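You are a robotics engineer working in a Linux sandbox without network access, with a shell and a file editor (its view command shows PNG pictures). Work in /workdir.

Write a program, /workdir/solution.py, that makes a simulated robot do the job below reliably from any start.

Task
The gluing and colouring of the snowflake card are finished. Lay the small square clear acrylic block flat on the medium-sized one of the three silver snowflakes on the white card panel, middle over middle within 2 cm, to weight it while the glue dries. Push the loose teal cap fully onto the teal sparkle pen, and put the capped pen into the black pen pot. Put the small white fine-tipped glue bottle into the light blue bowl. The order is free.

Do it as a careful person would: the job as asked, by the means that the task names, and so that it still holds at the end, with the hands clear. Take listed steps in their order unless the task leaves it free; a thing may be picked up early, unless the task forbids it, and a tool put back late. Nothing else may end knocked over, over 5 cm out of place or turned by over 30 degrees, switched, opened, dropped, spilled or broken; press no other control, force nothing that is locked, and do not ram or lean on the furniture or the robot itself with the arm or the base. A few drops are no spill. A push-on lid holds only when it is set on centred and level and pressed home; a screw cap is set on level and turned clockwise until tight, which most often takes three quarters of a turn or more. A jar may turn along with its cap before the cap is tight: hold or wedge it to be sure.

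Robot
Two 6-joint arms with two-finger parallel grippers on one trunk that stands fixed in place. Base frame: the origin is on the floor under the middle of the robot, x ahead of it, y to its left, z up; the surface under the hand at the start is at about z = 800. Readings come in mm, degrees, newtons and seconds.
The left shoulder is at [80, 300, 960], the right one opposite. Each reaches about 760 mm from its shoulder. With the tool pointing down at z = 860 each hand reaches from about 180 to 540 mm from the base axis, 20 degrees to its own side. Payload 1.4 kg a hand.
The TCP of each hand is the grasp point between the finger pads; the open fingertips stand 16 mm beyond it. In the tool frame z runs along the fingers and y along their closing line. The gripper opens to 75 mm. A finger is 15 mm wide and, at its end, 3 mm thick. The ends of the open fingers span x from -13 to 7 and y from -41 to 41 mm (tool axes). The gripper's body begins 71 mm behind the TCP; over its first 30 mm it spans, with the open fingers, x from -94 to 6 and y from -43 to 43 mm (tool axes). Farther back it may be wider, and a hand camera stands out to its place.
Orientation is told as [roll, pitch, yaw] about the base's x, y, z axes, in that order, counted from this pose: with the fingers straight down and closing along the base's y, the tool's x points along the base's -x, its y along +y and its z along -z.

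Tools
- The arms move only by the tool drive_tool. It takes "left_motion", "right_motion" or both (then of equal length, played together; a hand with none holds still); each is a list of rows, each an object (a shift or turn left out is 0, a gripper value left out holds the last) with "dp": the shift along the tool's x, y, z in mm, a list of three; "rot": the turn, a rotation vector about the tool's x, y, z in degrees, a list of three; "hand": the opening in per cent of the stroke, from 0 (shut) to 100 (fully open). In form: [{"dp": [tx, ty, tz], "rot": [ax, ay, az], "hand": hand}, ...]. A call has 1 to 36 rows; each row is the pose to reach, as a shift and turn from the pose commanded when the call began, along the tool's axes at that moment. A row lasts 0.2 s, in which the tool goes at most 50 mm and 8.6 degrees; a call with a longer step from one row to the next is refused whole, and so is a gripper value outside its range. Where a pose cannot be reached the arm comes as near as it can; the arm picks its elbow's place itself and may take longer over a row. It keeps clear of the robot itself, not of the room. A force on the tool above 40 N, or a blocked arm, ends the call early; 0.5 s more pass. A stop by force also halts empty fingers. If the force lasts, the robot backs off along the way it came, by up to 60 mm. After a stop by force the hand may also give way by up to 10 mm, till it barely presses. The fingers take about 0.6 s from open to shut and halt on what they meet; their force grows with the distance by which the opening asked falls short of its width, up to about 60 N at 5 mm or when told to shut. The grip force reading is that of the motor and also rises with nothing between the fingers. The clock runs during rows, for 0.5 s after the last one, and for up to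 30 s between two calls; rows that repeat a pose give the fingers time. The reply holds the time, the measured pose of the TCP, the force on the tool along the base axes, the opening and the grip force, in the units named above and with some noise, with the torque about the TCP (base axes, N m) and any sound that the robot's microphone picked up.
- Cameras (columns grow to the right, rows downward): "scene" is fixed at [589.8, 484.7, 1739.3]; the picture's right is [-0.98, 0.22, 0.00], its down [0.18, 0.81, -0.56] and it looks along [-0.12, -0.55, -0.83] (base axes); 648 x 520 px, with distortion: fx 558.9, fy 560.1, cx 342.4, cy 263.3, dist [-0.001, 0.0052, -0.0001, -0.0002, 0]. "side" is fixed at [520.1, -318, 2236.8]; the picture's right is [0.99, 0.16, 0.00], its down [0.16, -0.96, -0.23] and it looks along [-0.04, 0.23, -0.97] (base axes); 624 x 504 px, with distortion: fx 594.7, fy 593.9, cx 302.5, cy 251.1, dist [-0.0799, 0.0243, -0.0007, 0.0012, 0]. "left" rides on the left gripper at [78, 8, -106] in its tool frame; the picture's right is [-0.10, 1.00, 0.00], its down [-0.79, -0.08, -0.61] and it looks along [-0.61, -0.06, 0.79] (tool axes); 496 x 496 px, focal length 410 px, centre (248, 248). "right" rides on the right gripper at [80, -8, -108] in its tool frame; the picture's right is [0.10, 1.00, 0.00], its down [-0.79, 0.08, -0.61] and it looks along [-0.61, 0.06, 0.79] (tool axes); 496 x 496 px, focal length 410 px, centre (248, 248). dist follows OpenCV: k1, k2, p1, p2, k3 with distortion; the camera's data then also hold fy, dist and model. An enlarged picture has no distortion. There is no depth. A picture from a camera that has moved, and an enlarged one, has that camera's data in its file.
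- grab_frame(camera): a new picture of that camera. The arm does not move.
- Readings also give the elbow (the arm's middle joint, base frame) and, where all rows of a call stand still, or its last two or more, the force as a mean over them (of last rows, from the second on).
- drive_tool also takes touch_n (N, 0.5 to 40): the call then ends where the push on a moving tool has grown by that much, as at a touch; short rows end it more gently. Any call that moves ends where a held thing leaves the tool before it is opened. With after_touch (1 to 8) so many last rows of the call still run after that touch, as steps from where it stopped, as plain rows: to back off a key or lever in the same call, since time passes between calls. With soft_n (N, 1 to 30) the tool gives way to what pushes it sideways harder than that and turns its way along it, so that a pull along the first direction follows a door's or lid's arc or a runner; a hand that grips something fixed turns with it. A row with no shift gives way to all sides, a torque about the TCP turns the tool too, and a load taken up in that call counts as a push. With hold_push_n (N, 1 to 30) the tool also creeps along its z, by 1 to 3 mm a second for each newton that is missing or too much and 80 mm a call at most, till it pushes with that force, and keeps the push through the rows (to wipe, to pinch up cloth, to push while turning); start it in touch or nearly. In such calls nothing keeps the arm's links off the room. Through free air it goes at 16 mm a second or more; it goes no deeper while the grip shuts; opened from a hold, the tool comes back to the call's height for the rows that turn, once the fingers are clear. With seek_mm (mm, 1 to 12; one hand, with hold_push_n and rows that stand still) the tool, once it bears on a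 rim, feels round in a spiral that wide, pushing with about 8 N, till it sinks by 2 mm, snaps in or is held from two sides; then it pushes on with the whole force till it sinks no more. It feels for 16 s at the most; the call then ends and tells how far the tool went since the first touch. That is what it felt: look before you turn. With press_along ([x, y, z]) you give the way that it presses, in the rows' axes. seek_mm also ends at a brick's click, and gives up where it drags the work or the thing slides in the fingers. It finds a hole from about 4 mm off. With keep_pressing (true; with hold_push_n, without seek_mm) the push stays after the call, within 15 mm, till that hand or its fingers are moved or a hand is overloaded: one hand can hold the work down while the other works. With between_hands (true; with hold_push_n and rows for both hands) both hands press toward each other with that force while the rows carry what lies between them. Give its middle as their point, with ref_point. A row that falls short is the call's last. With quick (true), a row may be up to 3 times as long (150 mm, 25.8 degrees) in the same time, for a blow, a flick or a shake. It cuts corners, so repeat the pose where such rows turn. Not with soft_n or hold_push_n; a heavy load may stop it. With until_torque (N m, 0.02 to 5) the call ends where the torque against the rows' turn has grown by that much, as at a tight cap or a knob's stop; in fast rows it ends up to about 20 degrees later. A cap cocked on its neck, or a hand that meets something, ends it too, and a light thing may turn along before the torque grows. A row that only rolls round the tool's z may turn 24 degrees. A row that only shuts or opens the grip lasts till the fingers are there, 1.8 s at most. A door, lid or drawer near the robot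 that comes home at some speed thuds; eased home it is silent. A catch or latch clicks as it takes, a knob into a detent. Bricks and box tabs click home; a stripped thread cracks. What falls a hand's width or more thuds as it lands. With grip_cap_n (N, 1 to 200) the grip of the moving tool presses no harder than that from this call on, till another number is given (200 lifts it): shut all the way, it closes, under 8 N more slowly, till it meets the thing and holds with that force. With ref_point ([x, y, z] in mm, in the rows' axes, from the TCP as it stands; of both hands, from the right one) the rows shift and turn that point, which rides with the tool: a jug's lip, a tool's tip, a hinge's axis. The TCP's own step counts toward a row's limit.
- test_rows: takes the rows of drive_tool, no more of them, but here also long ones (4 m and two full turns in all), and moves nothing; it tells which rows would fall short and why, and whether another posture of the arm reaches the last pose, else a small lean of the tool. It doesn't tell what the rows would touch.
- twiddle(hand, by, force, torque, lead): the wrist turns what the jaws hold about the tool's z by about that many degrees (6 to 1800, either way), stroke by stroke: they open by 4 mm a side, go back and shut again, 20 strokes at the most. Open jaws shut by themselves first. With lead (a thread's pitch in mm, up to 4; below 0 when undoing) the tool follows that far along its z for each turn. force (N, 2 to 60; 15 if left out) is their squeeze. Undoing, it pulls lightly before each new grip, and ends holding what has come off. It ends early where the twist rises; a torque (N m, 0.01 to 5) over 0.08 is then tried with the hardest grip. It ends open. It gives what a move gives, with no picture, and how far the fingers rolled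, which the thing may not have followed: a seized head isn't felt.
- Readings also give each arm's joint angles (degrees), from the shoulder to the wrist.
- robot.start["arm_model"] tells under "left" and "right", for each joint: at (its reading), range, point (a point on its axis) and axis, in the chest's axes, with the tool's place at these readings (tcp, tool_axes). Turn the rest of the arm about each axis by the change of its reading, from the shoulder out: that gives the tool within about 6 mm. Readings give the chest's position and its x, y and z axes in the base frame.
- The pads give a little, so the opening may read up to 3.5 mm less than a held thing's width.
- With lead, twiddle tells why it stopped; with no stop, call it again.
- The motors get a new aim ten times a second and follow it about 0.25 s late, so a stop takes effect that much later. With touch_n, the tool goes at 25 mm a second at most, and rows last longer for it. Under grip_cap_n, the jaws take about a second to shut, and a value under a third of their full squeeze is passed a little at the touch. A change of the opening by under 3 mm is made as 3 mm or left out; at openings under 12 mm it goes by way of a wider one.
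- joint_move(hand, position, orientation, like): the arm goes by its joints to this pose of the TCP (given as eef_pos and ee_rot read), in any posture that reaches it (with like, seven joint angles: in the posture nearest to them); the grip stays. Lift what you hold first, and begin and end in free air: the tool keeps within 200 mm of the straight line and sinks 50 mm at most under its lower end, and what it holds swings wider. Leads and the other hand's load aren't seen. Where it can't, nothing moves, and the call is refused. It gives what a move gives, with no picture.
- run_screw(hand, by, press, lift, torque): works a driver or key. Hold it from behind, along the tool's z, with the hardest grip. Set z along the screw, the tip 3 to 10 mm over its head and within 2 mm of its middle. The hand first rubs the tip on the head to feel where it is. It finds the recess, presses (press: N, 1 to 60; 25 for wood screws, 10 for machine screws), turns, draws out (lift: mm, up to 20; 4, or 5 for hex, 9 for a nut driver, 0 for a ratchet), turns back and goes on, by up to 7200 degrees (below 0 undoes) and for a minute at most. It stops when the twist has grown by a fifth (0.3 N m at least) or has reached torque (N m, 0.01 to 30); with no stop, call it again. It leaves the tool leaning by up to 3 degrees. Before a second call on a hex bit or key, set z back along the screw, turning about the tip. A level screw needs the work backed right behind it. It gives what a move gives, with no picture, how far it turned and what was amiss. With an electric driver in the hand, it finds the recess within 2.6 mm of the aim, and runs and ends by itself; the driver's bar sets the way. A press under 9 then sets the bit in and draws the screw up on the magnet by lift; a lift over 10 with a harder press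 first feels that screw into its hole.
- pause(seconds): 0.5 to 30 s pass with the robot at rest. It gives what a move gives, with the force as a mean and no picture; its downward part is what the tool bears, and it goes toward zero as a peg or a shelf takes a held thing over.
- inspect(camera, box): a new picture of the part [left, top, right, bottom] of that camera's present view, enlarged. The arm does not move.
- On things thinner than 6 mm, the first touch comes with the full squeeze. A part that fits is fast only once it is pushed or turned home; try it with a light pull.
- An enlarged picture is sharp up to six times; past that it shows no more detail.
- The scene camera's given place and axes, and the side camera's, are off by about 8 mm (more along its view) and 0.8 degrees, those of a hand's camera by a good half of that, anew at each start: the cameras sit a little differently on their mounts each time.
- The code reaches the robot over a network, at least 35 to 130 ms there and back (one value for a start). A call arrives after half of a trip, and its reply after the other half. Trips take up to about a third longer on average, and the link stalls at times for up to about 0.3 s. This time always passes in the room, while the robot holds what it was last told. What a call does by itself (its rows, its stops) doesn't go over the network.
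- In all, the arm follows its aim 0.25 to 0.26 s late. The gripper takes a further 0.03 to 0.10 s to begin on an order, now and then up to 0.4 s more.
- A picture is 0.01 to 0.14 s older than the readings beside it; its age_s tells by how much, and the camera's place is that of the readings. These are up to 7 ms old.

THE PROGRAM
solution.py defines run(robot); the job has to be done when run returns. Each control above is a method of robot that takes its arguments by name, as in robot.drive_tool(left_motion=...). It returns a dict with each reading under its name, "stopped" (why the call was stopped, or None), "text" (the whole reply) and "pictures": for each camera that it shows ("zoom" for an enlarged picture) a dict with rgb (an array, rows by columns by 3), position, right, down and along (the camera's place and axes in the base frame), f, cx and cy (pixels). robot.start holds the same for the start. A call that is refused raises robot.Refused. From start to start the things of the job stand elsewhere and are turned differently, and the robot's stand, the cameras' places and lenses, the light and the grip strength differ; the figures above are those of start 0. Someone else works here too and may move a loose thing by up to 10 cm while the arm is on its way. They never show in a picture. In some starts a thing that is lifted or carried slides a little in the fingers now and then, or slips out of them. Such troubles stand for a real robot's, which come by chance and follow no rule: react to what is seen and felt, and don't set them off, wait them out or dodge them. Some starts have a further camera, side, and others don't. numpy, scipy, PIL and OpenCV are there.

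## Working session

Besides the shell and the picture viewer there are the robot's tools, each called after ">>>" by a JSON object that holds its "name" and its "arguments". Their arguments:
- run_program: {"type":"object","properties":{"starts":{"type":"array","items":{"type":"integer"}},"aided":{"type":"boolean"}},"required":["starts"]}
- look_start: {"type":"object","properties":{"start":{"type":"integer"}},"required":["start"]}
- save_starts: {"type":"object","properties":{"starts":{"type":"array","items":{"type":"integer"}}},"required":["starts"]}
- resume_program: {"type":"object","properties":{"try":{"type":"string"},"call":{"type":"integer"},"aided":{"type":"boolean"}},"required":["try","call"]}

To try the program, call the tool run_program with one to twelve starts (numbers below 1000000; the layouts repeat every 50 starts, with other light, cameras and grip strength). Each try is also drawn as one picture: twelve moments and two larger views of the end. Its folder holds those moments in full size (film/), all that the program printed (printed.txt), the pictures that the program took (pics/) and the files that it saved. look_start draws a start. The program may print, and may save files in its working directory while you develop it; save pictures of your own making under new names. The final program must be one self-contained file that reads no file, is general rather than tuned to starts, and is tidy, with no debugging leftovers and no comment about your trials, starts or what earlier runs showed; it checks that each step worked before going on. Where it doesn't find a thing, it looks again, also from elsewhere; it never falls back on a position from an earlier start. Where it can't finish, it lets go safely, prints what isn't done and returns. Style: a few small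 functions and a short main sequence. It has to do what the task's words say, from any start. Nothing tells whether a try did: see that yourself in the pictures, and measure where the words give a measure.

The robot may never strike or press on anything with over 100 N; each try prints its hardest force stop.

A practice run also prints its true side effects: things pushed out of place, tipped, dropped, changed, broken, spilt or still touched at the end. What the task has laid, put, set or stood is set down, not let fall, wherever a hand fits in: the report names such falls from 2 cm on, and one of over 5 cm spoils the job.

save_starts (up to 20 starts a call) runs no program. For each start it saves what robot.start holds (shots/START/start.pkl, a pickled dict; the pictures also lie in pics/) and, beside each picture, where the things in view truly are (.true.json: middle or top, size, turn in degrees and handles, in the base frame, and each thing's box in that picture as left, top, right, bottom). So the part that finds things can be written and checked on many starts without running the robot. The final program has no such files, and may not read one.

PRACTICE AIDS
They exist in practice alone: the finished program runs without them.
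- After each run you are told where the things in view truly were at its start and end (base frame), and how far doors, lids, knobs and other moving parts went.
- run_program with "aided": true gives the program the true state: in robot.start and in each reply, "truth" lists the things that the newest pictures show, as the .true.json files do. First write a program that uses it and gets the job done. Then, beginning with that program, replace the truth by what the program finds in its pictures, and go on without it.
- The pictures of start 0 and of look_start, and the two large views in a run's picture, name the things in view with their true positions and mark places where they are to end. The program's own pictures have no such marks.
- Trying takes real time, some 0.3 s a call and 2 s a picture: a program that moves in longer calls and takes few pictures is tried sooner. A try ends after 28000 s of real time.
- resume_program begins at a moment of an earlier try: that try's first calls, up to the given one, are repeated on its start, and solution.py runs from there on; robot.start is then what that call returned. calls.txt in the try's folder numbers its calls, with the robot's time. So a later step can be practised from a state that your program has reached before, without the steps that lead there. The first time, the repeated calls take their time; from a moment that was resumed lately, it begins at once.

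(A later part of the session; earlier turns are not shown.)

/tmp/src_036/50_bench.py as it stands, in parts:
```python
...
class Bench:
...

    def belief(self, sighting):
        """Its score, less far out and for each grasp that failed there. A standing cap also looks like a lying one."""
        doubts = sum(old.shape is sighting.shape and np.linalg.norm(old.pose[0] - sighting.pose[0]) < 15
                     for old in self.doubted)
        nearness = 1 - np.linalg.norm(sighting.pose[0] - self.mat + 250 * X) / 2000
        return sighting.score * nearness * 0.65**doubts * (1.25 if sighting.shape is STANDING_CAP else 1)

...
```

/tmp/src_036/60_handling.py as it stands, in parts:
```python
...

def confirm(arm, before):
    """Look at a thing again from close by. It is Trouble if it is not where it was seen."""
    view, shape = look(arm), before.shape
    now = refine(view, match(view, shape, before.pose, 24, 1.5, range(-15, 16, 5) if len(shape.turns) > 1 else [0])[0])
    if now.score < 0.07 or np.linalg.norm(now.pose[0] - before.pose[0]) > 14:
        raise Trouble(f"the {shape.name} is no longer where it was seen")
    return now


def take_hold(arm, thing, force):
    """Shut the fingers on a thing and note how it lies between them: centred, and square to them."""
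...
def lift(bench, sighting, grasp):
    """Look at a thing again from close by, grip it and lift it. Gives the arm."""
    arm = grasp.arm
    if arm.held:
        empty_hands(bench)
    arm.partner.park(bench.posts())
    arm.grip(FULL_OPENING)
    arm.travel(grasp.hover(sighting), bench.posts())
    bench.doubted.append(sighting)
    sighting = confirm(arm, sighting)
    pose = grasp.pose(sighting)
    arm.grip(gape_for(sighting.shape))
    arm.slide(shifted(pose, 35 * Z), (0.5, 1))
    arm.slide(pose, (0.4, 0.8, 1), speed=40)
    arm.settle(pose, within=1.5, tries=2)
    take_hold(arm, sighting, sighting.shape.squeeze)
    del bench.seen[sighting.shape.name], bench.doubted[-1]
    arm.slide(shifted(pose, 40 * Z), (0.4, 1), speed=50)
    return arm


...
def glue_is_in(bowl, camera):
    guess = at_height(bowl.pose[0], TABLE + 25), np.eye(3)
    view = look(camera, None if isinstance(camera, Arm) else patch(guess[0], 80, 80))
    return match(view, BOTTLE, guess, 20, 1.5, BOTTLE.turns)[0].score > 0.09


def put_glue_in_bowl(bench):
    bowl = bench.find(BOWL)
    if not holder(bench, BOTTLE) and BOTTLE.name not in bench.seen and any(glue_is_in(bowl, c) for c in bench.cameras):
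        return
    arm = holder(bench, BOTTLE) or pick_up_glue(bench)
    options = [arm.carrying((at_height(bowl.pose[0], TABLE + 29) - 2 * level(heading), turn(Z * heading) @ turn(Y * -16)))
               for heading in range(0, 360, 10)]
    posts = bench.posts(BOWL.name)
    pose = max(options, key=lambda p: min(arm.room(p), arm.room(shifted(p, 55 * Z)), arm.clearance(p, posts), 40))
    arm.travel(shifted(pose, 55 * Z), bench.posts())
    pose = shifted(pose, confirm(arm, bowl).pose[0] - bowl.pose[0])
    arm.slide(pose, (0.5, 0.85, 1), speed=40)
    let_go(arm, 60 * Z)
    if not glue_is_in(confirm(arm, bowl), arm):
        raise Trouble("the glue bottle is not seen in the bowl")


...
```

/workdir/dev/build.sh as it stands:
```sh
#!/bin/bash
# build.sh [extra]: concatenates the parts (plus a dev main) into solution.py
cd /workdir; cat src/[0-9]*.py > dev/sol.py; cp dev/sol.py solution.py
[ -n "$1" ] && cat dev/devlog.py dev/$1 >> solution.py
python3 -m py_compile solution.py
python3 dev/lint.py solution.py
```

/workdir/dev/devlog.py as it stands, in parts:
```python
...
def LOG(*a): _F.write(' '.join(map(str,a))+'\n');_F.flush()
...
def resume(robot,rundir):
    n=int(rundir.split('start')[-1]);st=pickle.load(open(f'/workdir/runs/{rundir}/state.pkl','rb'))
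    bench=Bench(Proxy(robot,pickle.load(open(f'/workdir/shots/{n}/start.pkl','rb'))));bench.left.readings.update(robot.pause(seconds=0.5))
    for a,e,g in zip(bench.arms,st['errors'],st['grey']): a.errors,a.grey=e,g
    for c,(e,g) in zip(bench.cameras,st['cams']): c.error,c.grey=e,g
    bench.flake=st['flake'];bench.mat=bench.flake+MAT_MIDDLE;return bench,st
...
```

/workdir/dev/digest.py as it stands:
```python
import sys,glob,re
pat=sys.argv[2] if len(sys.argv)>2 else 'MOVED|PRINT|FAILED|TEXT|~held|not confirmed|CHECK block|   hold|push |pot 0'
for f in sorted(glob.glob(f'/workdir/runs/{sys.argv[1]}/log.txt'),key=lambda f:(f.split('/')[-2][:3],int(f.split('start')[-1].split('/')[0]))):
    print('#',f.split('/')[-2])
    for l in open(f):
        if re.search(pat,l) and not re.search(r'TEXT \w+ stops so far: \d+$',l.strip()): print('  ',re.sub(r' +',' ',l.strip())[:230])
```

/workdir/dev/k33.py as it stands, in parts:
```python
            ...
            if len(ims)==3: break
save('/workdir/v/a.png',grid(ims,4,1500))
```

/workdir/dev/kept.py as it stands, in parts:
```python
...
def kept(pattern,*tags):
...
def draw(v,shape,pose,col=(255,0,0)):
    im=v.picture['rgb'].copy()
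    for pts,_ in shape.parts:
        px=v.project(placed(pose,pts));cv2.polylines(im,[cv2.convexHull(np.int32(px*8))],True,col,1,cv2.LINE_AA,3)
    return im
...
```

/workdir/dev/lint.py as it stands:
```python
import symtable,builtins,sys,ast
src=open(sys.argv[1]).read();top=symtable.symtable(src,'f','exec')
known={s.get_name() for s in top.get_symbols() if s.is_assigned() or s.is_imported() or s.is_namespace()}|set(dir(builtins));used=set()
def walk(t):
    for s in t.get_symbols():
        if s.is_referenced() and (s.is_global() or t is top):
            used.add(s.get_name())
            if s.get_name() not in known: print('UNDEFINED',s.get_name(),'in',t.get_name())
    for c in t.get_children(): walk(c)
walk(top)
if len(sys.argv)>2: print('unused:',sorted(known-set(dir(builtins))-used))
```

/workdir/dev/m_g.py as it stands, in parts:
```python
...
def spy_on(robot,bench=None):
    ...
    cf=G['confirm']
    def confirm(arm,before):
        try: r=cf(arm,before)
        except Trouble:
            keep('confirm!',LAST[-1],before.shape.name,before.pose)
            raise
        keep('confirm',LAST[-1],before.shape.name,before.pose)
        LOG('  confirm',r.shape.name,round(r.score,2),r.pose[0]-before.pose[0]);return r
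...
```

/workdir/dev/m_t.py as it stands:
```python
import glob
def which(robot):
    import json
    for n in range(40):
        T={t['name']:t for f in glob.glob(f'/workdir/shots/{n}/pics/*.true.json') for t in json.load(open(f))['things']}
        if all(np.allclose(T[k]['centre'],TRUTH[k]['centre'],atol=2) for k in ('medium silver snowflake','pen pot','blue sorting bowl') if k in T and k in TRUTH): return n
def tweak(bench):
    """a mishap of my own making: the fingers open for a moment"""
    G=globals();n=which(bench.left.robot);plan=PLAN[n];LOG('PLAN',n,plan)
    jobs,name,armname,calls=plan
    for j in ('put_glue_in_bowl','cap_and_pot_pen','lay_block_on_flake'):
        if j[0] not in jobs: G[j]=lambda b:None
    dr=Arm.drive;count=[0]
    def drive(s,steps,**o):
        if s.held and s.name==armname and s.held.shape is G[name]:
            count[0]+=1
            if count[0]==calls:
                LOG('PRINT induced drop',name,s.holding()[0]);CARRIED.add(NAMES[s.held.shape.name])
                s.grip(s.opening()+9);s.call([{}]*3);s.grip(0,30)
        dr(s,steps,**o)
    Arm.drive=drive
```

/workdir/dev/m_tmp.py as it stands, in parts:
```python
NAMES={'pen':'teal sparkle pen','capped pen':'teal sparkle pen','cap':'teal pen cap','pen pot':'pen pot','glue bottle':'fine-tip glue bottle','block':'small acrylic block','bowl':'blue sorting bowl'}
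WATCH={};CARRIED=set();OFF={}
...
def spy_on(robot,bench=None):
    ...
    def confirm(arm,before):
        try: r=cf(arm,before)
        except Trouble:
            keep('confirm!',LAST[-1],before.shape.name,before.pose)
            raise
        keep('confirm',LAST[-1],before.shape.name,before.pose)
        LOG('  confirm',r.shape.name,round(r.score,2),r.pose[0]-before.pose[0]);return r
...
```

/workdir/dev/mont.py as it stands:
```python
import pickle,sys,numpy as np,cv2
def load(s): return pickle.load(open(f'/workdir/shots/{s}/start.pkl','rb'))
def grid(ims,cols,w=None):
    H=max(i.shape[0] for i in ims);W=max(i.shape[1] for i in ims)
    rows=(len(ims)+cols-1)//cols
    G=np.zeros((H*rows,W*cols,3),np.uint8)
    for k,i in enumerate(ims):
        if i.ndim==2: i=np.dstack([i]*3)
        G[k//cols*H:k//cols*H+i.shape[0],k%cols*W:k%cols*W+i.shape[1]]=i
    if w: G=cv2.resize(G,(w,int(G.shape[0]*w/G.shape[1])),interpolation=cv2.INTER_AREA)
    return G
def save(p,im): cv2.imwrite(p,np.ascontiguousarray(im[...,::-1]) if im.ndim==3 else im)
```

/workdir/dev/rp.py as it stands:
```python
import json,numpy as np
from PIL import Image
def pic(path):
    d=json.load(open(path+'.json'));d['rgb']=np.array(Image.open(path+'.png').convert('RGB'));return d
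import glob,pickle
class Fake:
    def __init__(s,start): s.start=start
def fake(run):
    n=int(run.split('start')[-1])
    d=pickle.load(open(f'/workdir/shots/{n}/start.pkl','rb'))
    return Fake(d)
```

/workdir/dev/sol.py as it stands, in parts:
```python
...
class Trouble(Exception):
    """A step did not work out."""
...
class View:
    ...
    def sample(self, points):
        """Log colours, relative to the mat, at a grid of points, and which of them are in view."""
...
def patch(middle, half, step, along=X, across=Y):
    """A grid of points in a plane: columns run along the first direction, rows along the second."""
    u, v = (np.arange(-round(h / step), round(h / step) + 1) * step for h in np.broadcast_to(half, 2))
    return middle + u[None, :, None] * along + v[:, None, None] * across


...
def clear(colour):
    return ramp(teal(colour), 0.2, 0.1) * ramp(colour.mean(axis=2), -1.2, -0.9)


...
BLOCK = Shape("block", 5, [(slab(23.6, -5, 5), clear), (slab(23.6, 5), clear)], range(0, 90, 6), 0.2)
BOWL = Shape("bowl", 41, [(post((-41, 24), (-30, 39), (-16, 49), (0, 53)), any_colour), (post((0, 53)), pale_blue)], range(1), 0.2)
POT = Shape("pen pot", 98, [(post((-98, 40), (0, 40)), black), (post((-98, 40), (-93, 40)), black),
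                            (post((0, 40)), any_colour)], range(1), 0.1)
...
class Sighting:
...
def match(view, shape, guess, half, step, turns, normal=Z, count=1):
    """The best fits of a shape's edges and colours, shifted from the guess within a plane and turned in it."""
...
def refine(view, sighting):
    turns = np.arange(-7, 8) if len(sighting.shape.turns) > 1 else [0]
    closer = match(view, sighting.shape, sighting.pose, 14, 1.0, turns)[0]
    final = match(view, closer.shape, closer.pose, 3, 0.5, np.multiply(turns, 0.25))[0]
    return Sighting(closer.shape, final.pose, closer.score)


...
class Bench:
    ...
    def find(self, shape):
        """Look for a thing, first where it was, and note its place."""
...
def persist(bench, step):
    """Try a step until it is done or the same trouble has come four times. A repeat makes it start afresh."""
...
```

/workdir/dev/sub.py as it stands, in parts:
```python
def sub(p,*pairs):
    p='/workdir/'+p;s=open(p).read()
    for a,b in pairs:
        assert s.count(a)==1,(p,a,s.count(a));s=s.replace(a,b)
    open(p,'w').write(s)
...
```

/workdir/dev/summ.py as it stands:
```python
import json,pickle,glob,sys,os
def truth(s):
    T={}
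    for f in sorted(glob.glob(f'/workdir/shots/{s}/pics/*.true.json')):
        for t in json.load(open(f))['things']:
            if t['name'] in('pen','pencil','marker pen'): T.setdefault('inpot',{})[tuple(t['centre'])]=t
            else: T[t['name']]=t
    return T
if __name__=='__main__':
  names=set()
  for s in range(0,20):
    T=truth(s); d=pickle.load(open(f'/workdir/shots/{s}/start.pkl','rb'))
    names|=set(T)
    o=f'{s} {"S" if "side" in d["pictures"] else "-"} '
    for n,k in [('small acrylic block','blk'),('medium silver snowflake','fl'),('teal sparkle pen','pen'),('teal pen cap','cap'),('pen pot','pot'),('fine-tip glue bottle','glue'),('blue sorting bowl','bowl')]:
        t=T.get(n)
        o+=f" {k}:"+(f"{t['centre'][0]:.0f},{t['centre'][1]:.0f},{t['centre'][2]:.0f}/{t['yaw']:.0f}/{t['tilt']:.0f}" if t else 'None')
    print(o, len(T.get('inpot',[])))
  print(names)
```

```bash
cd /workdir/dev && cat > k36.py <<'E'
from kept import *
ims=[]
for run,tag,vs,T,name,pose in kept('036_start23','confirm!'):
    v=vs[0];before=Sighting(BLOCK,pose)
    m=match(v,BLOCK,pose,24,1.5,range(-15,16,5),count=1)[0];now=refine(v,m)
    print(m.score,now.score,now.pose[0]-pose[0],T['small acrylic block'])
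    ims=[v.picture['rgb'],draw(v,BLOCK,pose),draw(v,BLOCK,now.pose)]
    pts=patch(pose[0],60,0.5);col,seen=v.sample(pts)
    ims.append(cv2.resize(np.uint8(255*np.dstack([clear(col)]*3)),(496,496)))
save('/workdir/v/a.png',grid(ims,2,1200))
E
timeout 100 python3 k36.py
```

```text
0.6013721071929984 0.5859026787126423 [16.6  0.6  0. ] {'name': 'small acrylic block', 'centre': [565.0, 65.0, 808.0], 'size': [48.0, 48.0, 10.0], 'yaw': 87.0, 'tilt': 8, 'foot_top_z': [800.0, 817.0]}
0.58241207334736 0.5692612654176513 [15.6  1.2  0. ] {'name': 'small acrylic block', 'centre': [565.0, 65.0, 808.0], 'size': [48.0, 48.0, 10.0], 'yaw': 87.0, 'tilt': 8, 'foot_top_z': [800.0, 817.0]}
0.5287682060255968 0.5790851405879671 [16.3  2.1  0. ] {'name': 'small acrylic block', 'centre': [565.0, 65.0, 808.0], 'size': [48.0, 48.0, 10.0], 'yaw': 87.0, 'tilt': 8, 'foot_top_z': [800.0, 817.0]}
0.5728404822008232 0.5713597374781056 [16.7  2.1  0. ] {'name': 'small acrylic block', 'centre': [565.0, 65.0, 808.0], 'size': [48.0, 48.0, 10.0], 'yaw': 87.0, 'tilt': 8, 'foot_top_z': [800.0, 817.0]}
```

View /workdir/v/a.png

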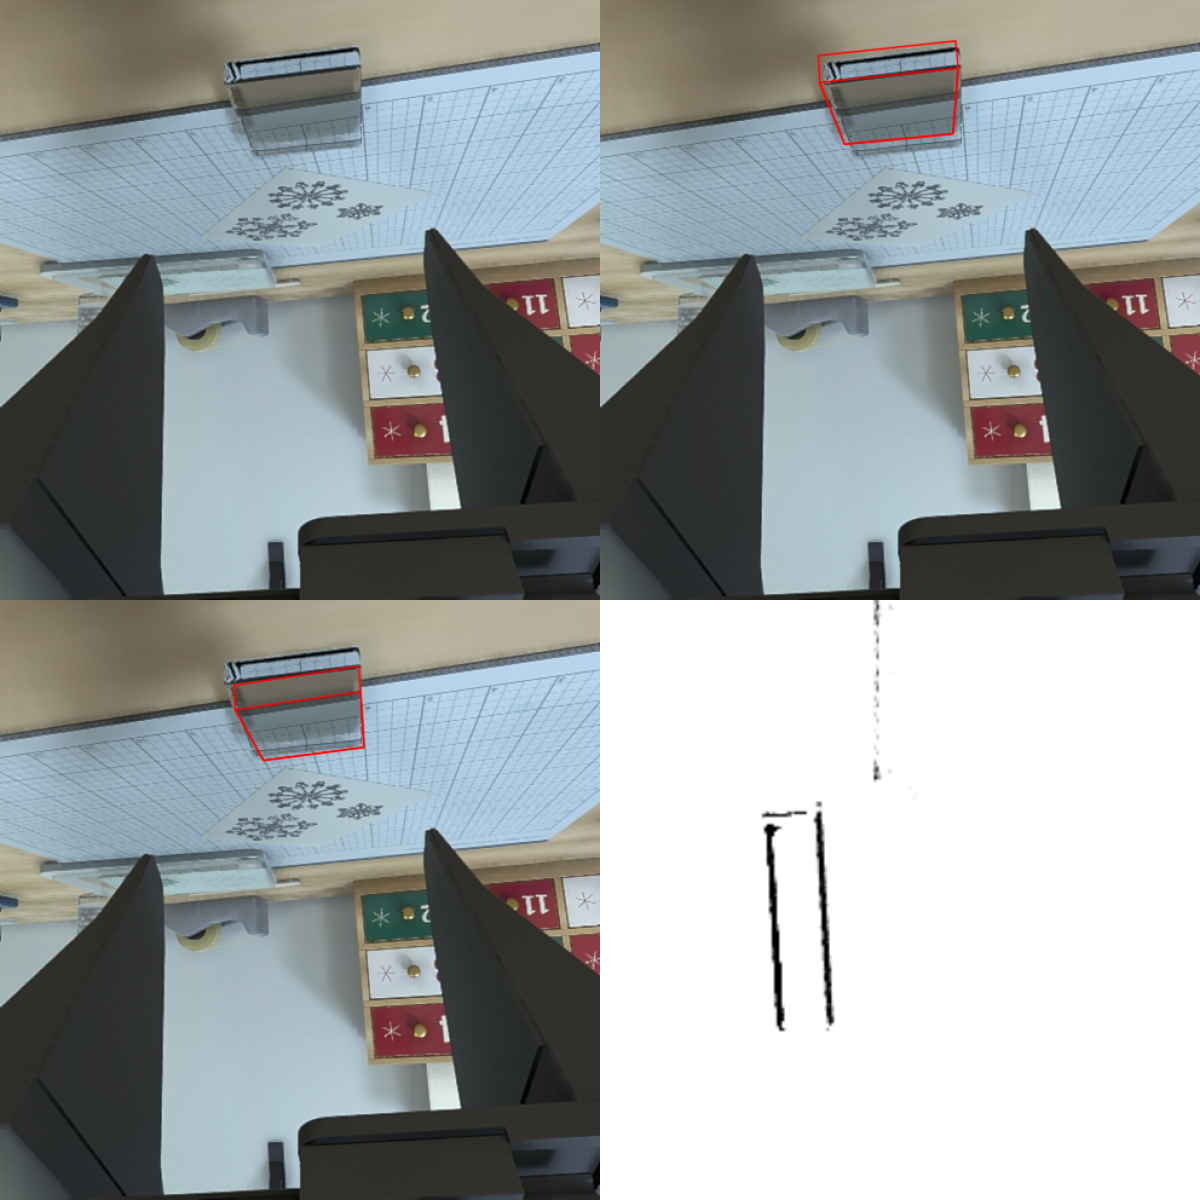

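```bash
cd /workdir && python3 - <<'E'
import glob,re,numpy as np,collections
D=collections.defaultdict(list)
for f in sorted(glob.glob('runs/0[23]*/log.txt')):
    for l in open(f):
        m=re.match(r'\s+confirm (.+?) ([\d.]+) \[(.*)\]',l)
        if m:
            v=np.array(m[3].split(),float);D[m[1]].append((np.linalg.norm(v),float(m[2]),f.split('/')[1],v))
for k,v in D.items():
    d=np.array([x[0] for x in v]);s=np.array([x[1] for x in v])
    print(k,len(v),'dist pct',np.percentile(d,[50,75,90,97,100]).round(1),'score',np.percentile(s,[0,5,50]).round(2))
    for x in v:
        if x[0]>5.5: print('    ',x)
E
grep -h "~MOVED" runs/0[23]*/log.txt | grep -v "silver\|snowflake" | cut -c1-170 | head -70
```

```text
glue bottle 45 dist pct [2.7 3.2 3.9 5.2 5.5] score [0.36 0.36 0.4 ]
     (np.float64(5.522680508593631), 0.41, '030_start17', array([-5.5,  0.5,  0. ]))
     (np.float64(5.522680508593631), 0.36, '035_start11', array([-5.5, -0.5,  0. ]))
bowl 54 dist pct [ 4.5  5.7  7.5  8.8 10.8] score [0.07 0.14 0.32]
     (np.float64(6.670832032063167), 0.33, '025_start2', array([-6.5, -1.5,  0. ]))
     (np.float64(5.5901699437494745), 0.45, '025_start6', array([-5. , -2.5,  0. ]))
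     (np.float64(8.5), 0.24, '026_start12', array([-4. , -7.5,  0. ]))
     (np.float64(7.905694150420948), 0.37, '026_start2', array([-6.5, -4.5,  0. ]))
     (np.float64(7.648529270389178), 0.37, '026_start3', array([-7.5, -1.5,  0. ]))
     (np.float64(6.800735254367722), 0.46, '030_start14', array([-5.5, -4. ,  0. ]))
     (np.float64(5.70087712549569), 0.41, '030_start15', array([-5.5,  1.5,  0. ]))
     (np.float64(7.158910531638177), 0.21, '030_start17', array([-3. , -6.5,  0. ]))
     (np.float64(7.762087348130012), 0.16, '031_start18', array([-2. , -7.5,  0. ]))
     (np.float64(6.041522986797286), 0.22, '031_start18', array([-2.5, -5.5,  0. ]))
     (np.float64(6.041522986797286), 0.42, '031_start20', array([-5.5, -2.5,  0. ]))
     (np.float64(6.041522986797286), 0.41, '031_start20', array([-5.5, -2.5,  0. ]))
     (np.float64(5.70087712549569), 0.22, '035_start38', array([-3.5, -4.5,  0. ]))
     (np.float64(5.70087712549569), 0.13, '035_start38', array([-3.5, -4.5,  0. ]))
     (np.float64(10.816653826391969), 0.19, '036_start22', array([-6., -9.,  0.]))
     (np.float64(9.300537618869138), 0.27, '036_start22', array([-5.5, -7.5,  0. ]))
pen 82 dist pct [2.1 3.  4.6 6.4 8.6] score [0.37 0.5  0.57]
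     (np.float64(8.558621384311845), 0.5, '026_start10', array([-1. ,  8.5,  0. ]))
     (np.float64(6.96419413859206), 0.53, '026_start11', array([-2.5,  6.5,  0. ]))
     (np.float64(5.70087712549569), 0.56, '030_start10', array([-1.5,  5.5,  0. ]))
     (np.float64(5.5901699437494745), 0.55, '030_start11', array([-2.5,  5. ,  0. ]))
     (np.float64(7.0178344238090995), 0.5, '031_start10', array([-0.5,  7. ,  0. ]))
     (np.float64(5.5901699437494745), 0.56, '031_start11', array([-2.5,  5. ,  0. ]))
     (np.float64(5.5901699437494745), 0.55, '034_start34', array([-2.5,  5. ,  0. ]))
     (np.float64(5.531726674375733), 0.52, '036_start11', array([-3.6, -4.2,  0. ]))
cap 71 dist pct [1.8 2.5 3.2 4.6 5. ] score [0.35 0.51 0.61]
block 40 dist pct [ 3.2  5.   7.   9.2 11.1] score [0.34 0.35 0.48]
     (np.float64(7.180529228406497), 0.43, '030_start14', array([-1.6,  7. ,  0. ]))
     (np.float64(11.10180165558726), 0.45, '030_start14', array([10.6,  3.3,  0. ]))
     (np.float64(8.15965685553014), 0.51, '030_start15', array([-2.7,  7.7,  0. ]))
     (np.float64(6.963476143421474), 0.53, '030_start17', array([-4. ,  5.7,  0. ]))
     (np.float64(6.129437168288781), 0.65, '031_start11', array([-5.1, -3.4,  0. ]))
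     (np.float64(5.707889277132135), 0.65, '031_start11', array([-5.7, -0.3,  0. ]))
     (np.float64(5.813776741499454), 0.47, '031_start18', array([-5.2,  2.6,  0. ]))
     (np.float64(6.997142273814361), 0.44, '035_start11', array([-6. ,  3.6,  0. ]))
     (np.float64(9.426027795418387), 0.38, '036_start11', array([-9.4, -0.7,  0. ]))
   ~MOVED small acrylic block [452. -39. 805.] -> [725.   3. 809.] yaw -25.0 tilt 0 between 394s and 418s
   ~MOVED small acrylic block [462. -12. 805.] -> [625.  53. 809.] yaw 156.0 tilt 0 between 344s and 371s
   ~MOVED teal pen cap [560. 130. 820.] -> [608. -15. 806.] yaw 87.0 tilt 90 between 211s and 232s
   ~MOVED pen pot [445. 312. 849.] -> [455. 311. 849.] yaw 24.0 tilt 0 between 336s and 349s
   ~MOVED marker pen [432. 306. 872.] -> [456. 300. 866.] yaw 155.0 tilt 120 between 336s and 349s
   ~MOVED small acrylic block [505.  -4. 805.] -> [723.  55. 809.] yaw 70.0 tilt 0 between 364s and 394s
   ~MOVED small acrylic block [459. -67. 805.] -> [376. -32. 805.] yaw 148.0 tilt 0 between 323s and 344s
   ~MOVED blue sorting bowl [ 442. -214.  821.] -> [ 373. -225.  821.] yaw 170.0 tilt 0 between 79s and 82s
   ~MOVED marker pen [344. 243. 871.] -> [339. 241. 872.] yaw 19.0 tilt 86 between 292s and 301s
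   ~MOVED small acrylic block [517.   0. 805.] -> [661. -47. 809.] yaw -64.0 tilt 0 between 378s and 402s
   ~MOVED white card panel [718. -55. 804.] -> [723. -58. 804.] yaw -127.0 tilt 0 between 378s and 416s
   ~MOVED small acrylic block [526. -96. 805.] -> [ 471. -140.  805.] yaw 7.0 tilt 0 between 407s and 428s
   ~MOVED small acrylic block [387. -25. 805.] -> [440.  53. 805.] yaw 56.0 tilt 0 between 356s and 380s
   ~MOVED small acrylic block [584. -53. 805.] -> [578. -50. 805.] yaw -15.0 tilt 0 between 155s and 180s
   ~MOVED small acrylic block [492.  82. 805.] -> [540.   5. 805.] yaw -116.0 tilt 0 between 678s and 701s
```

```bash
cd /workdir/dev && cat > e36.py <<'E'
from sub import *
sub('src/60_handling.py',
('''def confirm(arm, before):
    """Look at a thing again from close by. It is Trouble if it is not where it was seen."""
''','''def confirm(bench, arm, before):
    """Look at a thing again from close by. It is Trouble if it is not where it was seen.

    A tilted thing seems shifted from here, so a place at which it was found twice over is believed.
    """
'''),
('''    if now.score < 0.07 or np.linalg.norm(now.pose[0] - before.pose[0]) > 14:
        raise Trouble(f"the {shape.name} is no longer where it was seen")
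    return now
''','''    if now.score > 0.07 and np.linalg.norm(now.pose[0] - before.pose[0]) < 14:
        return now
    if bench.doubts(before) and before.score + now.score > 2 * shape.enough:
        return before
    bench.doubted.append(before)
    raise Trouble(f"the {shape.name} is no longer where it was seen")
'''),
('''    bench.doubted.append(sighting)
    sighting = confirm(arm, sighting)
    pose = grasp.pose(sighting)
''','''    closer = confirm(bench, arm, sighting)
    bench.doubted.append(sighting)
    pose = grasp.pose(closer)
'''),
('take_hold(arm, sighting, sighting.shape.squeeze)','take_hold(arm, closer, sighting.shape.squeeze)'),
('confirm(arm, bowl).pose[0] - bowl','confirm(bench, arm, bowl).pose[0] - bowl'),
('glue_is_in(confirm(arm, bowl), arm)','glue_is_in(confirm(bench, arm, bowl), arm)'))
sub('src/50_bench.py',
('''    def belief(self, sighting):
        """Its score, less far out and for each grasp that failed there. A standing cap also looks like a lying one."""
        doubts = sum(old.shape is sighting.shape and np.linalg.norm(old.pose[0] - sighting.pose[0]) < 15
                     for old in self.doubted)
''','''    def doubts(self, sighting):
        return sum(old.shape is sighting.shape and np.linalg.norm(old.pose[0] - sighting.pose[0]) < 15
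                   for old in self.doubted)

    def belief(self, sighting):
        """Its score, less far out and for each grasp that failed there. A standing cap also looks like a lying one."""
'''),('0.65**doubts *','0.65 ** self.doubts(sighting) *'))
sub('dev/m_g.py',('''    def confirm(arm,before):
        try: r=cf(arm,before)''','''    def confirm(b,arm,before):
        try: r=cf(b,arm,before)'''))
E
python3 e36.py && grep -n "confirm" m_t.py devlog.py; cd .. && dev/build.sh m_g.py
```

```text
UNDEFINED tweak in run
```

>>> {"name": "run_program", "arguments": {"starts": [23,26,27,28,29,30], "aided": true}}

```text
start 23: the program ran to its end; ended at 397 s after 274 calls; force stops 0; side effects: none; picture: runs/037_start23/film.png
truly, at the start (base frame, mm): small acrylic block middle [496.0, 95.0, 805.0], turned 100.0 degrees; medium silver snowflake middle [677.0, 53.0, 804.0], turned -88.0 degrees; teal sparkle pen middle [445.0, 149.0, 806.0], turned -90.0 degrees; pen pot middle [477.0, 382.0, 849.0], turned 26.0 degrees; fine-tip glue bottle middle [525.0, -70.0, 812.0], turned -90.0 degrees; blue sorting bowl middle [377.0, -157.0, 821.0], turned -167.0 degrees; marker pen middle [461.0, 377.0, 871.0], turned 132.0 degrees; pencil middle [475.0, 350.0, 889.0], turned 88.0 degrees; pen middle [454.0, 399.0, 875.0], turned -38.0 degrees; pen middle [501.0, 367.0, 875.0], turned 146.0 degrees; pencil middle [479.0, 414.0, 889.0], turned -93.0 degrees; pen middle [503.0, 393.0, 875.0], turned -152.0 degrees; silver sparkle pen middle [614.0, -318.0, 806.0], turned 95.0 degrees; silver pen cap middle [619.0, -374.0, 806.0], turned 95.0 degrees; teal pen cap middle [510.0, 180.0, 820.0], turned -90.0 degrees; gold sparkle pen middle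 [651.0, -322.0, 806.0], turned 98.0 degrees
truly, at the end (base frame, mm): small acrylic block middle [677.0, 51.0, 809.0], turned 68.0 degrees; medium silver snowflake middle [676.0, 53.0, 804.0], turned -88.0 degrees; teal sparkle pen middle [484.0, 384.0, 873.0], turned 0.0 degrees; pen pot middle [477.0, 382.0, 849.0], turned 26.0 degrees; fine-tip glue bottle middle [377.0, -155.0, 828.0], turned -10.0 degrees; blue sorting bowl middle [377.0, -157.0, 821.0], turned -167.0 degrees; teal pen cap middle [484.0, 384.0, 929.0], turned -24.0 degrees; pencil middle [475.0, 350.0, 889.0], turned 88.0 degrees; pen middle [454.0, 399.0, 875.0], turned -38.0 degrees; marker pen middle [461.0, 377.0, 871.0], turned 132.0 degrees; pencil middle [479.0, 414.0, 889.0], turned -93.0 degrees; pen middle [501.0, 367.0, 875.0], turned 146.0 degrees; pen middle [503.0, 393.0, 875.0], turned -152.0 degrees; glue nozzle middle [384.0, -118.0, 840.0], turned -10.0 degrees; large acrylic block middle [605.0, 325.0, 806.0], turned -82.0 degrees; silver sparkle pen middle [614.0, -318.0, 806.0], turned 95.0 degrees

start 26: the program ran to its end; ended at 392 s after 281 calls; force stops 0; side effects: none; picture: runs/037_start26/film.png
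truly, at the start (base frame, mm): small acrylic block middle [553.0, -57.0, 805.0], turned 41.0 degrees; medium silver snowflake middle [727.0, 3.0, 804.0], turned -88.0 degrees; teal sparkle pen middle [495.0, 99.0, 806.0], turned -90.0 degrees; pen pot middle [450.0, 349.0, 849.0], turned -19.0 degrees; fine-tip glue bottle middle [575.0, -120.0, 812.0], turned -90.0 degrees; blue sorting bowl middle [409.0, -240.0, 821.0], turned 96.0 degrees; pencil middle [426.0, 328.0, 889.0], turned 43.0 degrees; marker pen middle [435.0, 357.0, 871.0], turned 87.0 degrees; pen middle [456.0, 321.0, 875.0], turned 101.0 degrees; pen middle [446.0, 377.0, 875.0], turned -83.0 degrees; pen middle [476.0, 339.0, 875.0], turned 163.0 degrees; pencil middle [474.0, 370.0, 889.0], turned -138.0 degrees; silver sparkle pen middle [664.0, -368.0, 806.0], turned 95.0 degrees; glue nozzle middle [615.0, -120.0, 812.0], turned -90.0 degrees; silver pen cap middle [669.0, -424.0, 806.0], turned 95.0 degrees; teal pen cap middle [560.0, 130.0, 820.0], turned -90.0 degrees
truly, at the end (base frame, mm): small acrylic block middle [718.0, 5.0, 809.0], turned 67.0 degrees; medium silver snowflake middle [727.0, 2.0, 804.0], turned -88.0 degrees; teal sparkle pen middle [455.0, 347.0, 873.0], turned -19.0 degrees; pen pot middle [450.0, 349.0, 849.0], turned -19.0 degrees; fine-tip glue bottle middle [411.0, -237.0, 828.0], turned -40.0 degrees; blue sorting bowl middle [409.0, -240.0, 821.0], turned 96.0 degrees; teal pen cap middle [455.0, 347.0, 929.0], turned -66.0 degrees; pencil middle [426.0, 328.0, 889.0], turned 43.0 degrees; pen middle [446.0, 377.0, 875.0], turned -83.0 degrees; marker pen middle [435.0, 357.0, 871.0], turned 87.0 degrees; pen middle [456.0, 321.0, 875.0], turned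 101.0 degrees; pencil middle [474.0, 370.0, 889.0], turned -138.0 degrees; pen middle [476.0, 339.0, 875.0], turned 163.0 degrees; glue nozzle middle [435.0, -208.0, 840.0], turned -40.0 degrees

start 27: the program ran to its end; ended at 438 s after 318 calls; force stops 0; side effects: none; picture: runs/037_start27/film.png
truly, at the start (base frame, mm): small acrylic block middle [526.0, -43.0, 805.0], turned -57.0 degrees; medium silver snowflake middle [677.0, 3.0, 804.0], turned -88.0 degrees; teal sparkle pen middle [445.0, 99.0, 806.0], turned -90.0 degrees; pen pot middle [473.0, 250.0, 849.0], turned 161.0 degrees; fine-tip glue bottle middle [525.0, -120.0, 812.0], turned -90.0 degrees; blue sorting bowl middle [455.0, -279.0, 821.0], turned 68.0 degrees; pen middle [447.0, 260.0, 875.0], turned -17.0 degrees; pencil middle [449.0, 229.0, 889.0], turned 42.0 degrees; pen middle [466.0, 278.0, 875.0], turned -79.0 degrees; pen middle [478.0, 222.0, 875.0], turned 97.0 degrees; marker pen middle [488.0, 243.0, 871.0], turned -92.0 degrees; pencil middle [497.0, 271.0, 889.0], turned -137.0 degrees; silver sparkle pen middle [614.0, -368.0, 806.0], turned 95.0 degrees; glue nozzle middle [565.0, -120.0, 812.0], turned -90.0 degrees; silver pen cap middle [619.0, -424.0, 806.0], turned 95.0 degrees; teal pen cap middle [510.0, 130.0, 820.0], turned -90.0 degrees
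truly, at the end (base frame, mm): small acrylic block middle [679.0, 6.0, 809.0], turned -26.0 degrees; medium silver snowflake middle [677.0, 2.0, 804.0], turned -88.0 degrees; teal sparkle pen middle [475.0, 254.0, 873.0], turned -50.0 degrees; pen pot middle [473.0, 250.0, 849.0], turned 161.0 degrees; fine-tip glue bottle middle [458.0, -281.0, 828.0], turned -90.0 degrees; blue sorting bowl middle [455.0, -279.0, 821.0], turned 68.0 degrees; teal pen cap middle [475.0, 254.0, 929.0], turned -150.0 degrees; pen middle [447.0, 260.0, 875.0], turned -17.0 degrees; pencil middle [449.0, 229.0, 889.0], turned 42.0 degrees; pen middle [466.0, 278.0, 875.0], turned -79.0 degrees; pencil middle [497.0, 271.0, 889.0], turned -137.0 degrees; pen middle [478.0, 222.0, 875.0], turned 97.0 degrees; marker pen middle [488.0, 243.0, 871.0], turned -92.0 degrees; glue nozzle middle [496.0, -281.0, 840.0], turned -90.0 degrees; silver sparkle pen middle [614.0, -368.0, 806.0], turned 95.0 degrees; large acrylic block middle [605.0, 275.0, 806.0], turned -82.0 degrees

start 28: the program ran to its end; ended at 416 s after 281 calls; force stops 0; side effects: none; picture: runs/037_start28/film.png
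truly, at the start (base frame, mm): small acrylic block middle [544.0, 129.0, 805.0], turned -174.0 degrees; medium silver snowflake middle [727.0, 103.0, 804.0], turned -88.0 degrees; teal sparkle pen middle [495.0, 199.0, 806.0], turned -90.0 degrees; pen pot middle [442.0, 415.0, 849.0], turned 162.0 degrees; fine-tip glue bottle middle [575.0, -20.0, 812.0], turned -90.0 degrees; blue sorting bowl middle [485.0, -275.0, 821.0], turned 14.0 degrees; pencil middle [418.0, 393.0, 889.0], turned 43.0 degrees; pen middle [447.0, 387.0, 875.0], turned 98.0 degrees; marker pen middle [457.0, 408.0, 871.0], turned -92.0 degrees; pen middle [416.0, 425.0, 875.0], turned -16.0 degrees; pen middle [435.0, 443.0, 875.0], turned -78.0 degrees; pencil middle [465.0, 437.0, 889.0], turned -136.0 degrees; teal pen cap middle [560.0, 230.0, 820.0], turned -90.0 degrees; large acrylic block middle [655.0, 375.0, 806.0], turned -82.0 degrees; silver sparkle pen middle [664.0, -268.0, 806.0], turned 95.0 degrees; silver pen cap middle [669.0, -324.0, 806.0], turned 95.0 degrees
truly, at the end (base frame, mm): small acrylic block middle [726.0, 100.0, 809.0], turned 163.0 degrees; medium silver snowflake middle [727.0, 103.0, 804.0], turned -88.0 degrees; teal sparkle pen middle [438.0, 417.0, 873.0], turned -20.0 degrees; pen pot middle [442.0, 415.0, 849.0], turned 162.0 degrees; fine-tip glue bottle middle [485.0, -275.0, 828.0], turned -60.0 degrees; blue sorting bowl middle [485.0, -275.0, 821.0], turned 14.0 degrees; teal pen cap middle [438.0, 417.0, 929.0], turned -81.0 degrees; pencil middle [418.0, 393.0, 889.0], turned 43.0 degrees; pen middle [416.0, 425.0, 875.0], turned -16.0 degrees; pen middle [447.0, 387.0, 875.0], turned 98.0 degrees; pen middle [435.0, 443.0, 875.0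], turned -78.0 degrees; pencil middle [465.0, 437.0, 889.0], turned -136.0 degrees; marker pen middle [457.0, 408.0, 871.0], turned -91.0 degrees; glue nozzle middle [518.0, -256.0, 839.0], turned -60.0 degrees

start 29: the program ran to its end; ended at 437 s after 293 calls; force stops 0; side effects: none; picture: runs/037_start29/film.png
truly, at the start (base frame, mm): small acrylic block middle [521.0, -43.0, 805.0], turned -5.0 degrees; medium silver snowflake middle [727.0, 3.0, 804.0], turned -88.0 degrees; teal sparkle pen middle [495.0, 99.0, 806.0], turned -90.0 degrees; pen pot middle [446.0, 286.0, 849.0], turned 162.0 degrees; fine-tip glue bottle middle [575.0, -120.0, 812.0], turned -90.0 degrees; blue sorting bowl middle [443.0, -253.0, 821.0], turned -157.0 degrees; pen middle [420.0, 296.0, 875.0], turned -16.0 degrees; pencil middle [422.0, 265.0, 889.0], turned 43.0 degrees; pen middle [439.0, 314.0, 875.0], turned -78.0 degrees; pen middle [451.0, 258.0, 875.0], turned 98.0 degrees; marker pen middle [461.0, 279.0, 871.0], turned -92.0 degrees; pencil middle [470.0, 308.0, 889.0], turned -136.0 degrees; silver sparkle pen middle [664.0, -368.0, 806.0], turned 95.0 degrees; glue nozzle middle [615.0, -120.0, 812.0], turned -90.0 degrees; silver pen cap middle [669.0, -424.0, 806.0], turned 95.0 degrees; teal pen cap middle [560.0, 130.0, 820.0], turned -90.0 degrees
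truly, at the end (base frame, mm): small acrylic block middle [725.0, 1.0, 809.0], turned 65.0 degrees; medium silver snowflake middle [727.0, 2.0, 804.0], turned -88.0 degrees; teal sparkle pen middle [447.0, 283.0, 873.0], turned -68.0 degrees; pen pot middle [446.0, 286.0, 849.0], turned 162.0 degrees; fine-tip glue bottle middle [447.0, -251.0, 828.0], turned -51.0 degrees; blue sorting bowl middle [443.0, -253.0, 821.0], turned -157.0 degrees; teal pen cap middle [447.0, 283.0, 929.0], turned -98.0 degrees; pencil middle [422.0, 265.0, 889.0], turned 42.0 degrees; pen middle [420.0, 296.0, 875.0], turned -16.0 degrees; pen middle [439.0, 314.0, 874.0], turned -78.0 degrees; pencil middle [470.0, 308.0, 889.0], turned -136.0 degrees; pen middle [451.0, 258.0, 875.0], turned 98.0 degrees; marker pen middle [463.0, 278.0, 871.0], turned -93.0 degrees; glue nozzle middle [476.0, -227.0, 841.0], turned -51.0 degrees

start 30: the program ran to its end; ended at 388 s after 281 calls; force stops 0; side effects: none; picture: runs/037_start30/film.png
truly, at the start (base frame, mm): small acrylic block middle [442.0, -58.0, 805.0], turned 5.0 degrees; medium silver snowflake middle [677.0, -47.0, 804.0], turned -88.0 degrees; teal sparkle pen middle [445.0, 49.0, 806.0], turned -90.0 degrees; pen pot middle [398.0, 298.0, 849.0], turned -87.0 degrees; fine-tip glue bottle middle [525.0, -170.0, 812.0], turned -90.0 degrees; blue sorting bowl middle [450.0, -348.0, 821.0], turned 49.0 degrees; pencil middle [427.0, 284.0, 889.0], turned 154.0 degrees; pen middle [422.0, 313.0, 875.0], turned -151.0 degrees; marker pen middle [399.0, 315.0, 871.0], turned 20.0 degrees; pen middle [399.0, 270.0, 875.0], turned 95.0 degrees; pen middle [375.0, 281.0, 875.0], turned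 33.0 degrees; pencil middle [369.0, 312.0, 889.0], turned -25.0 degrees; large acrylic block middle [605.0, 225.0, 806.0], turned -82.0 degrees; white background card middle [620.0, 350.0, 800.0], turned -94.0 degrees; glue nozzle middle [565.0, -170.0, 812.0], turned -90.0 degrees; teal pen cap middle [510.0, 80.0, 820.0], turned -90.0 degrees
truly, at the end (base frame, mm): small acrylic block middle [677.0, -46.0, 809.0], turned 22.0 degrees; medium silver snowflake middle [677.0, -47.0, 804.0], turned -88.0 degrees; teal sparkle pen middle [400.0, 292.0, 873.0], turned 4.0 degrees; pen pot middle [398.0, 298.0, 849.0], turned -87.0 degrees; fine-tip glue bottle middle [449.0, -349.0, 827.0], turned -90.0 degrees; blue sorting bowl middle [450.0, -348.0, 821.0], turned 49.0 degrees; teal pen cap middle [400.0, 292.0, 929.0], turned 2.0 degrees; pencil middle [369.0, 312.0, 889.0], turned -25.0 degrees; pen middle [375.0, 281.0, 875.0], turned 33.0 degrees; pencil middle [427.0, 284.0, 889.0], turned 154.0 degrees; pen middle [399.0, 270.0, 875.0], turned 95.0 degrees; marker pen middle [399.0, 315.0, 871.0], turned 20.0 degrees; pen middle [422.0, 313.0, 875.0], turned -151.0 degrees; glue nozzle middle [488.0, -349.0, 839.0], turned -90.0 degrees; silver sparkle pen middle [614.0, -418.0, 806.0], turned 95.0 degrees; large acrylic block middle [605.0, 225.0, 806.0], turned -82.0 degrees
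```

```bash
cd /workdir; python3 dev/digest.py '037_*' 'MOVED|PRINT|CRASH|TEXT|== set|~held|CHECK block' | grep -v "joint 4 at its end"; tail -5 runs/036_start23/calls.txt; grep -n "left the tool" runs/036_start23/calls.txt | cut -c1-200; awk '$0 ~ /38[0-9]\./' runs/036_start23/calls.txt | cut -c1-150 | tail
```

```text
# 037_start23
   CHECK block 0.45 seen [ 0.5 -1.7 5. ] true [ 1. -2. 5.]
   397s PRINT Done.
# 037_start26
   CHECK block 0.43 seen [-8.7 2.9 5. ] true [-9. 3. 5.]
   392s PRINT Done.
# 037_start27
   == set_down 215s [-15. -32. 109. 62. 79. -11.] [-17. -28. 108. 64. 77. -11.]
   215s PRINT Setback: the pen had to be moved first.
   CHECK block 0.57 seen [2.1 3.1 5. ] true [2. 4. 5.]
   438s PRINT Done.
# 037_start28
   ~held fine-tip glue bottle right off in tool by [-7.3 -0.4 3.6] right 193.0
   CHECK block 0.47 seen [-1.9 -2.6 5. ] true [-1. -3. 5.]
   416s PRINT Done.
# 037_start29
   CHECK block 0.49 seen [-1.5 -1.1 5. ] true [-2. -1. 5.]
   436s PRINT Done.
# 037_start30
   CHECK block 0.21 seen [ 1.4 -3.5 5. ] true [0. 1. 5.]
   387s PRINT Done.
346 463.8 s drive_tool
347 468.8 s drive_tool
348 470.4 s pause
349 471.1 s drive_tool
350 471.9 s drive_tool
267 381.5 s drive_tool
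268 383.0 s pause
269 384.0 s drive_tool
270 384.9 s drive_tool
```

```bash
cd /workdir && ls -t dev/m_*.py | head; grep -l "state.pkl\|restore" dev/*.py; cat dev/devlog.py | cut -c1-220; cat dev/m_t.py | cut -c1-200; cat dev/mk.sh
```

```text
dev/m_g.py
dev/m_tmp.py
dev/m_t.py
dev/m_s.py
dev/m_r.py
dev/m_f.py
dev/m_e.py
dev/m_d.py
dev/m_c.py
dev/m_a.py
dev/devlog.py
dev/k17.py
dev/kept.py
dev/m_b.py
dev/m_g.py
dev/m_tmp.py

import pickle, time, traceback
np.set_printoptions(precision=1,suppress=True,linewidth=200)
_F=open('log.txt','w')
def LOG(*a): _F.write(' '.join(map(str,a))+'\n');_F.flush()
TRUTH={}
def note_truth(r):
    for t in r.get('truth') or []:
        if t['name'] not in ('pen','pencil'): TRUTH[t['name']]=t
def dumpview(v): return (v.picture,v.pose,v.grey)
def trace(bench):
    G=globals()
    def brief(v):
        if isinstance(v,Sighting): return f'{v.shape.name}@{v.pose[0]}/{bearing(v.pose[1][:,0]):.0f}:{v.score:.2f}'
        if isinstance(v,tuple) and len(v)==2 and isinstance(v[1],Grasp): v=v[1]
        if isinstance(v,Grasp): return f'{v.arm.name} h{v.heading} p{v.pitch} a{v.along}'
        if isinstance(v,(Arm,FixedCamera)): return v.name
        return ''
    def wrap(n):
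        f=G[n]
        def g(*a,**k):
            t=time.process_time();r=f(*a,**k)
            if n!='best_grasp' or a[1].score>0: LOG(f"{bench.left.readings['time']:.0f}s",n,*[b for b in map(brief,a) if b],'->',brief(r),f'cpu{time.process_time()-t:.1f}')
            return r
        G[n]=g
    for n in ('inspect','best_grasp','lift'): wrap(n)
    gr=Arm.grip
    def grip(s,o,f=200):
        gr(s,o,f)
        if o==0: LOG('  grip',s.name,s.opening(),s.readings[s.name+'_gripper_force'],s.pose()[0],s.readings[s.name+'_force'])
    Arm.grip=grip
    cl=Arm.call
    def call(s,rows,**o):
        cl(s,rows,**o);t=s.readings['text']
        extra=[l for l in t.split('\n') if not l.startswith(('time','left_','right_','chest','truth')) and 'joints allow' not in l and 'stops so far' not in l]
        if any(extra): LOG('  TEXT',s.name,' '.join(extra)[:300])
    Arm.call=call

SNAPS={}
def axis_of(t):
    y,k=np.radians(t['yaw']),np.radians(t['tilt']);return np.array([np.sin(k)*np.cos(y),np.sin(k)*np.sin(y),np.cos(k)])
def SNAP(bench,tag,pts=None):
    rb=bench.left.robot;d={'views':{},'arms':{}};TRUTH.clear()
    held=[a.holding() for a in bench.arms if a.held]
    if pts is None: pts=np.vstack([placed(a.holding(),a.held.shape.points()) for a in bench.arms if a.held])
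    for a in bench.arms:
        r=rb.grab_frame(camera=a.name);note_truth(r);d['views'][a.name]=dumpview(a.view(r['pictures'][a.name]))
        d['arms'][a.name]=(a.pose(),a.held and (a.held.shape.name,a.held.pose),a.opening(),a.readings[a.name+'_force'])
    d['views']['scene']=dumpview(look(bench.cameras[0],np.vstack([pts+15,pts-15])));note_truth(rb.grab_frame(camera='scene'))
    d['truth']={k:v for k,v in TRUTH.items() if 'teal' in k};SNAPS[tag]=d;pickle.dump(SNAPS,open('snaps.pkl','wb'))
    for a in bench.arms:
        if a.held:
            t=TRUTH.get('teal pen cap' if a.held.shape.name=='cap' else 'teal sparkle pen');H=a.holding()
            LOG(tag,a.name,a.held.shape.name,'open',a.opening(),'F',a.readings[a.name+'_force'],'est',H[0],round(bearing(H[1][:,0]),1),'true',t and (t['centre'],t['yaw'],t['tilt']),
                'in tool',t and placed(inverse(a.pose()),np.array(t['centre'],float)),'vs',a.held.pose[0])
def report(bench,robot):
    note_truth(robot.grab_frame(camera='scene'))
    M={'pen':'teal sparkle pen','cap':'teal pen cap','pen pot':'pen pot','glue bottle':'fine-tip glue bottle','block':'small acrylic block','bowl':'blue sorting bowl'}
    for n,s in bench.seen.items():
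        if M.get(n) in TRUTH: LOG(' ',n,round(s.score,2),(s.pose[0]-TRUTH[M[n]]['centre'])[:2],round(bearing(s.pose[1][:,0])))
class Proxy:
    def __init__(s,robot,start): s._r=robot;s.start=start
    def __getattr__(s,n): return getattr(s._r,n)
def resume(robot,rundir):
    n=int(rundir.split('start')[-1]);st=pickle.load(open(f'/workdir/runs/{rundir}/state.pkl','rb'))
    bench=Bench(Proxy(robot,pickle.load(open(f'/workdir/shots/{n}/start.pkl','rb'))));bench.left.readings.update(robot.pause(seconds=0.5))
    for a,e,g in zip(bench.arms,st['errors'],st['grey']): a.errors,a.grey=e,g
    for c,(e,g) in zip(bench.cameras,st['cams']): c.error,c.grey=e,g
    bench.flake=st['flake'];bench.mat=bench.flake+MAT_MIDDLE;return bench,st
def true_gap(bench):
    TRUTH.clear();note_truth(bench.left.robot.grab_frame(camera='scene'));p,c=TRUTH.get('teal sparkle pen'),TRUTH.get('teal pen cap')
    return p and c and (round(float(np.linalg.norm(np.subtract(p['centre'],c['centre'])))-56.5,1),p['centre'],p['yaw'],p['tilt'],c['yaw'],c['tilt'])

_CAP=[]
def CAPLOG(bench,gap,aside):
    l,r=bench.arms;_CAP.append(f'{gap:.0f}/{np.linalg.norm(aside):.1f}')
    if gap<4 or len(_CAP)>=45: LOG('  creep',*_CAP,'ang',np.degrees(r.holding()[1].T@l.holding()[1][:,0])[1:]);_CAP.clear()
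def HOLDLOG(arm,shape,pose,scores):
    d=difference(arm.holding(),pose);d[3]=0
    if max(scores)<0.25 or abs(d).max()>4: LOG(f'   hold {arm.name} {shape.name}',np.round(scores,2).tolist(),d)
def POTLOG(bench,h):
    TRUTH.clear();note_truth(bench.left.robot.grab_frame(camera='scene'));p,c,pot=TRUTH.get('teal sparkle pen'),TRUTH.get('teal pen cap'),TRUTH.get('pen pot')
    H=bench.left.holding();e=placed(H,X*-70)-at_height(bench.seen['pen pot'].pose[0],803)
    if p and c and pot: a,b=np.array(p['centre']),np.array(c['centre']);LOG('  pot',h,'est butt',e,'true butt',a+(a-b)*70/56.5-at_height(pot['centre'],803),'mid',a-at_height(pot['centre'],803))
import glob
def which(robot):
    import json
    for n in range(40):
        T={t['name']:t for f in glob.glob(f'/workdir/shots/{n}/pics/*.true.json') for t in json.load(open(f))['things']}
        if all(np.allclose(T[k]['centre'],TRUTH[k]['centre'],atol=2) for k in ('medium silver snowflake','pen pot','blue sorting bowl') if k in T and k in TRUTH): return n
def tweak(bench):
    """a mishap of my own making: the fingers open for a moment"""
    G=globals();n=which(bench.left.robot);plan=PLAN[n];LOG('PLAN',n,plan)
    jobs,name,armname,calls=plan
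    for j in ('put_glue_in_bowl','cap_and_pot_pen','lay_block_on_flake'):
        if j[0] not in jobs: G[j]=lambda b:None
    dr=Arm.drive;count=[0]
    def drive(s,steps,**o):
        if s.held and s.name==armname and s.held.shape is G[name]:
            count[0]+=1
            if count[0]==calls:
                LOG('PRINT induced drop',name,s.holding()[0]);CARRIED.add(NAMES[s.held.shape.name])
                s.grip(s.opening()+9);s.call([{}]*3);s.grip(0,30)
        dr(s,steps,**o)
    Arm.drive=drive
#!/bin/bash
# mk.sh 'PLAN={...}' : spy build with induced drops
cd /workdir/dev; (cat m_g.py m_t.py; echo "$1") > m_tmp.py; ./build.sh m_tmp.py
```

```bash
cd /workdir/dev && (cat m_g.py; cat <<'E'
def run(robot):
    try:
        bench,st=resume(robot,'036_start23');bench=spy_on(bench.left.robot,bench)
        for s in (POT,BOWL): bench.find(s)
        LOG(persist(bench,lay_block_on_flake))
    except Exception: LOG('CRASH',traceback.format_exc()[-900:])
E
) > m_tmp.py && ./build.sh m_tmp.py
```

```text
UNDEFINED tweak in run
```

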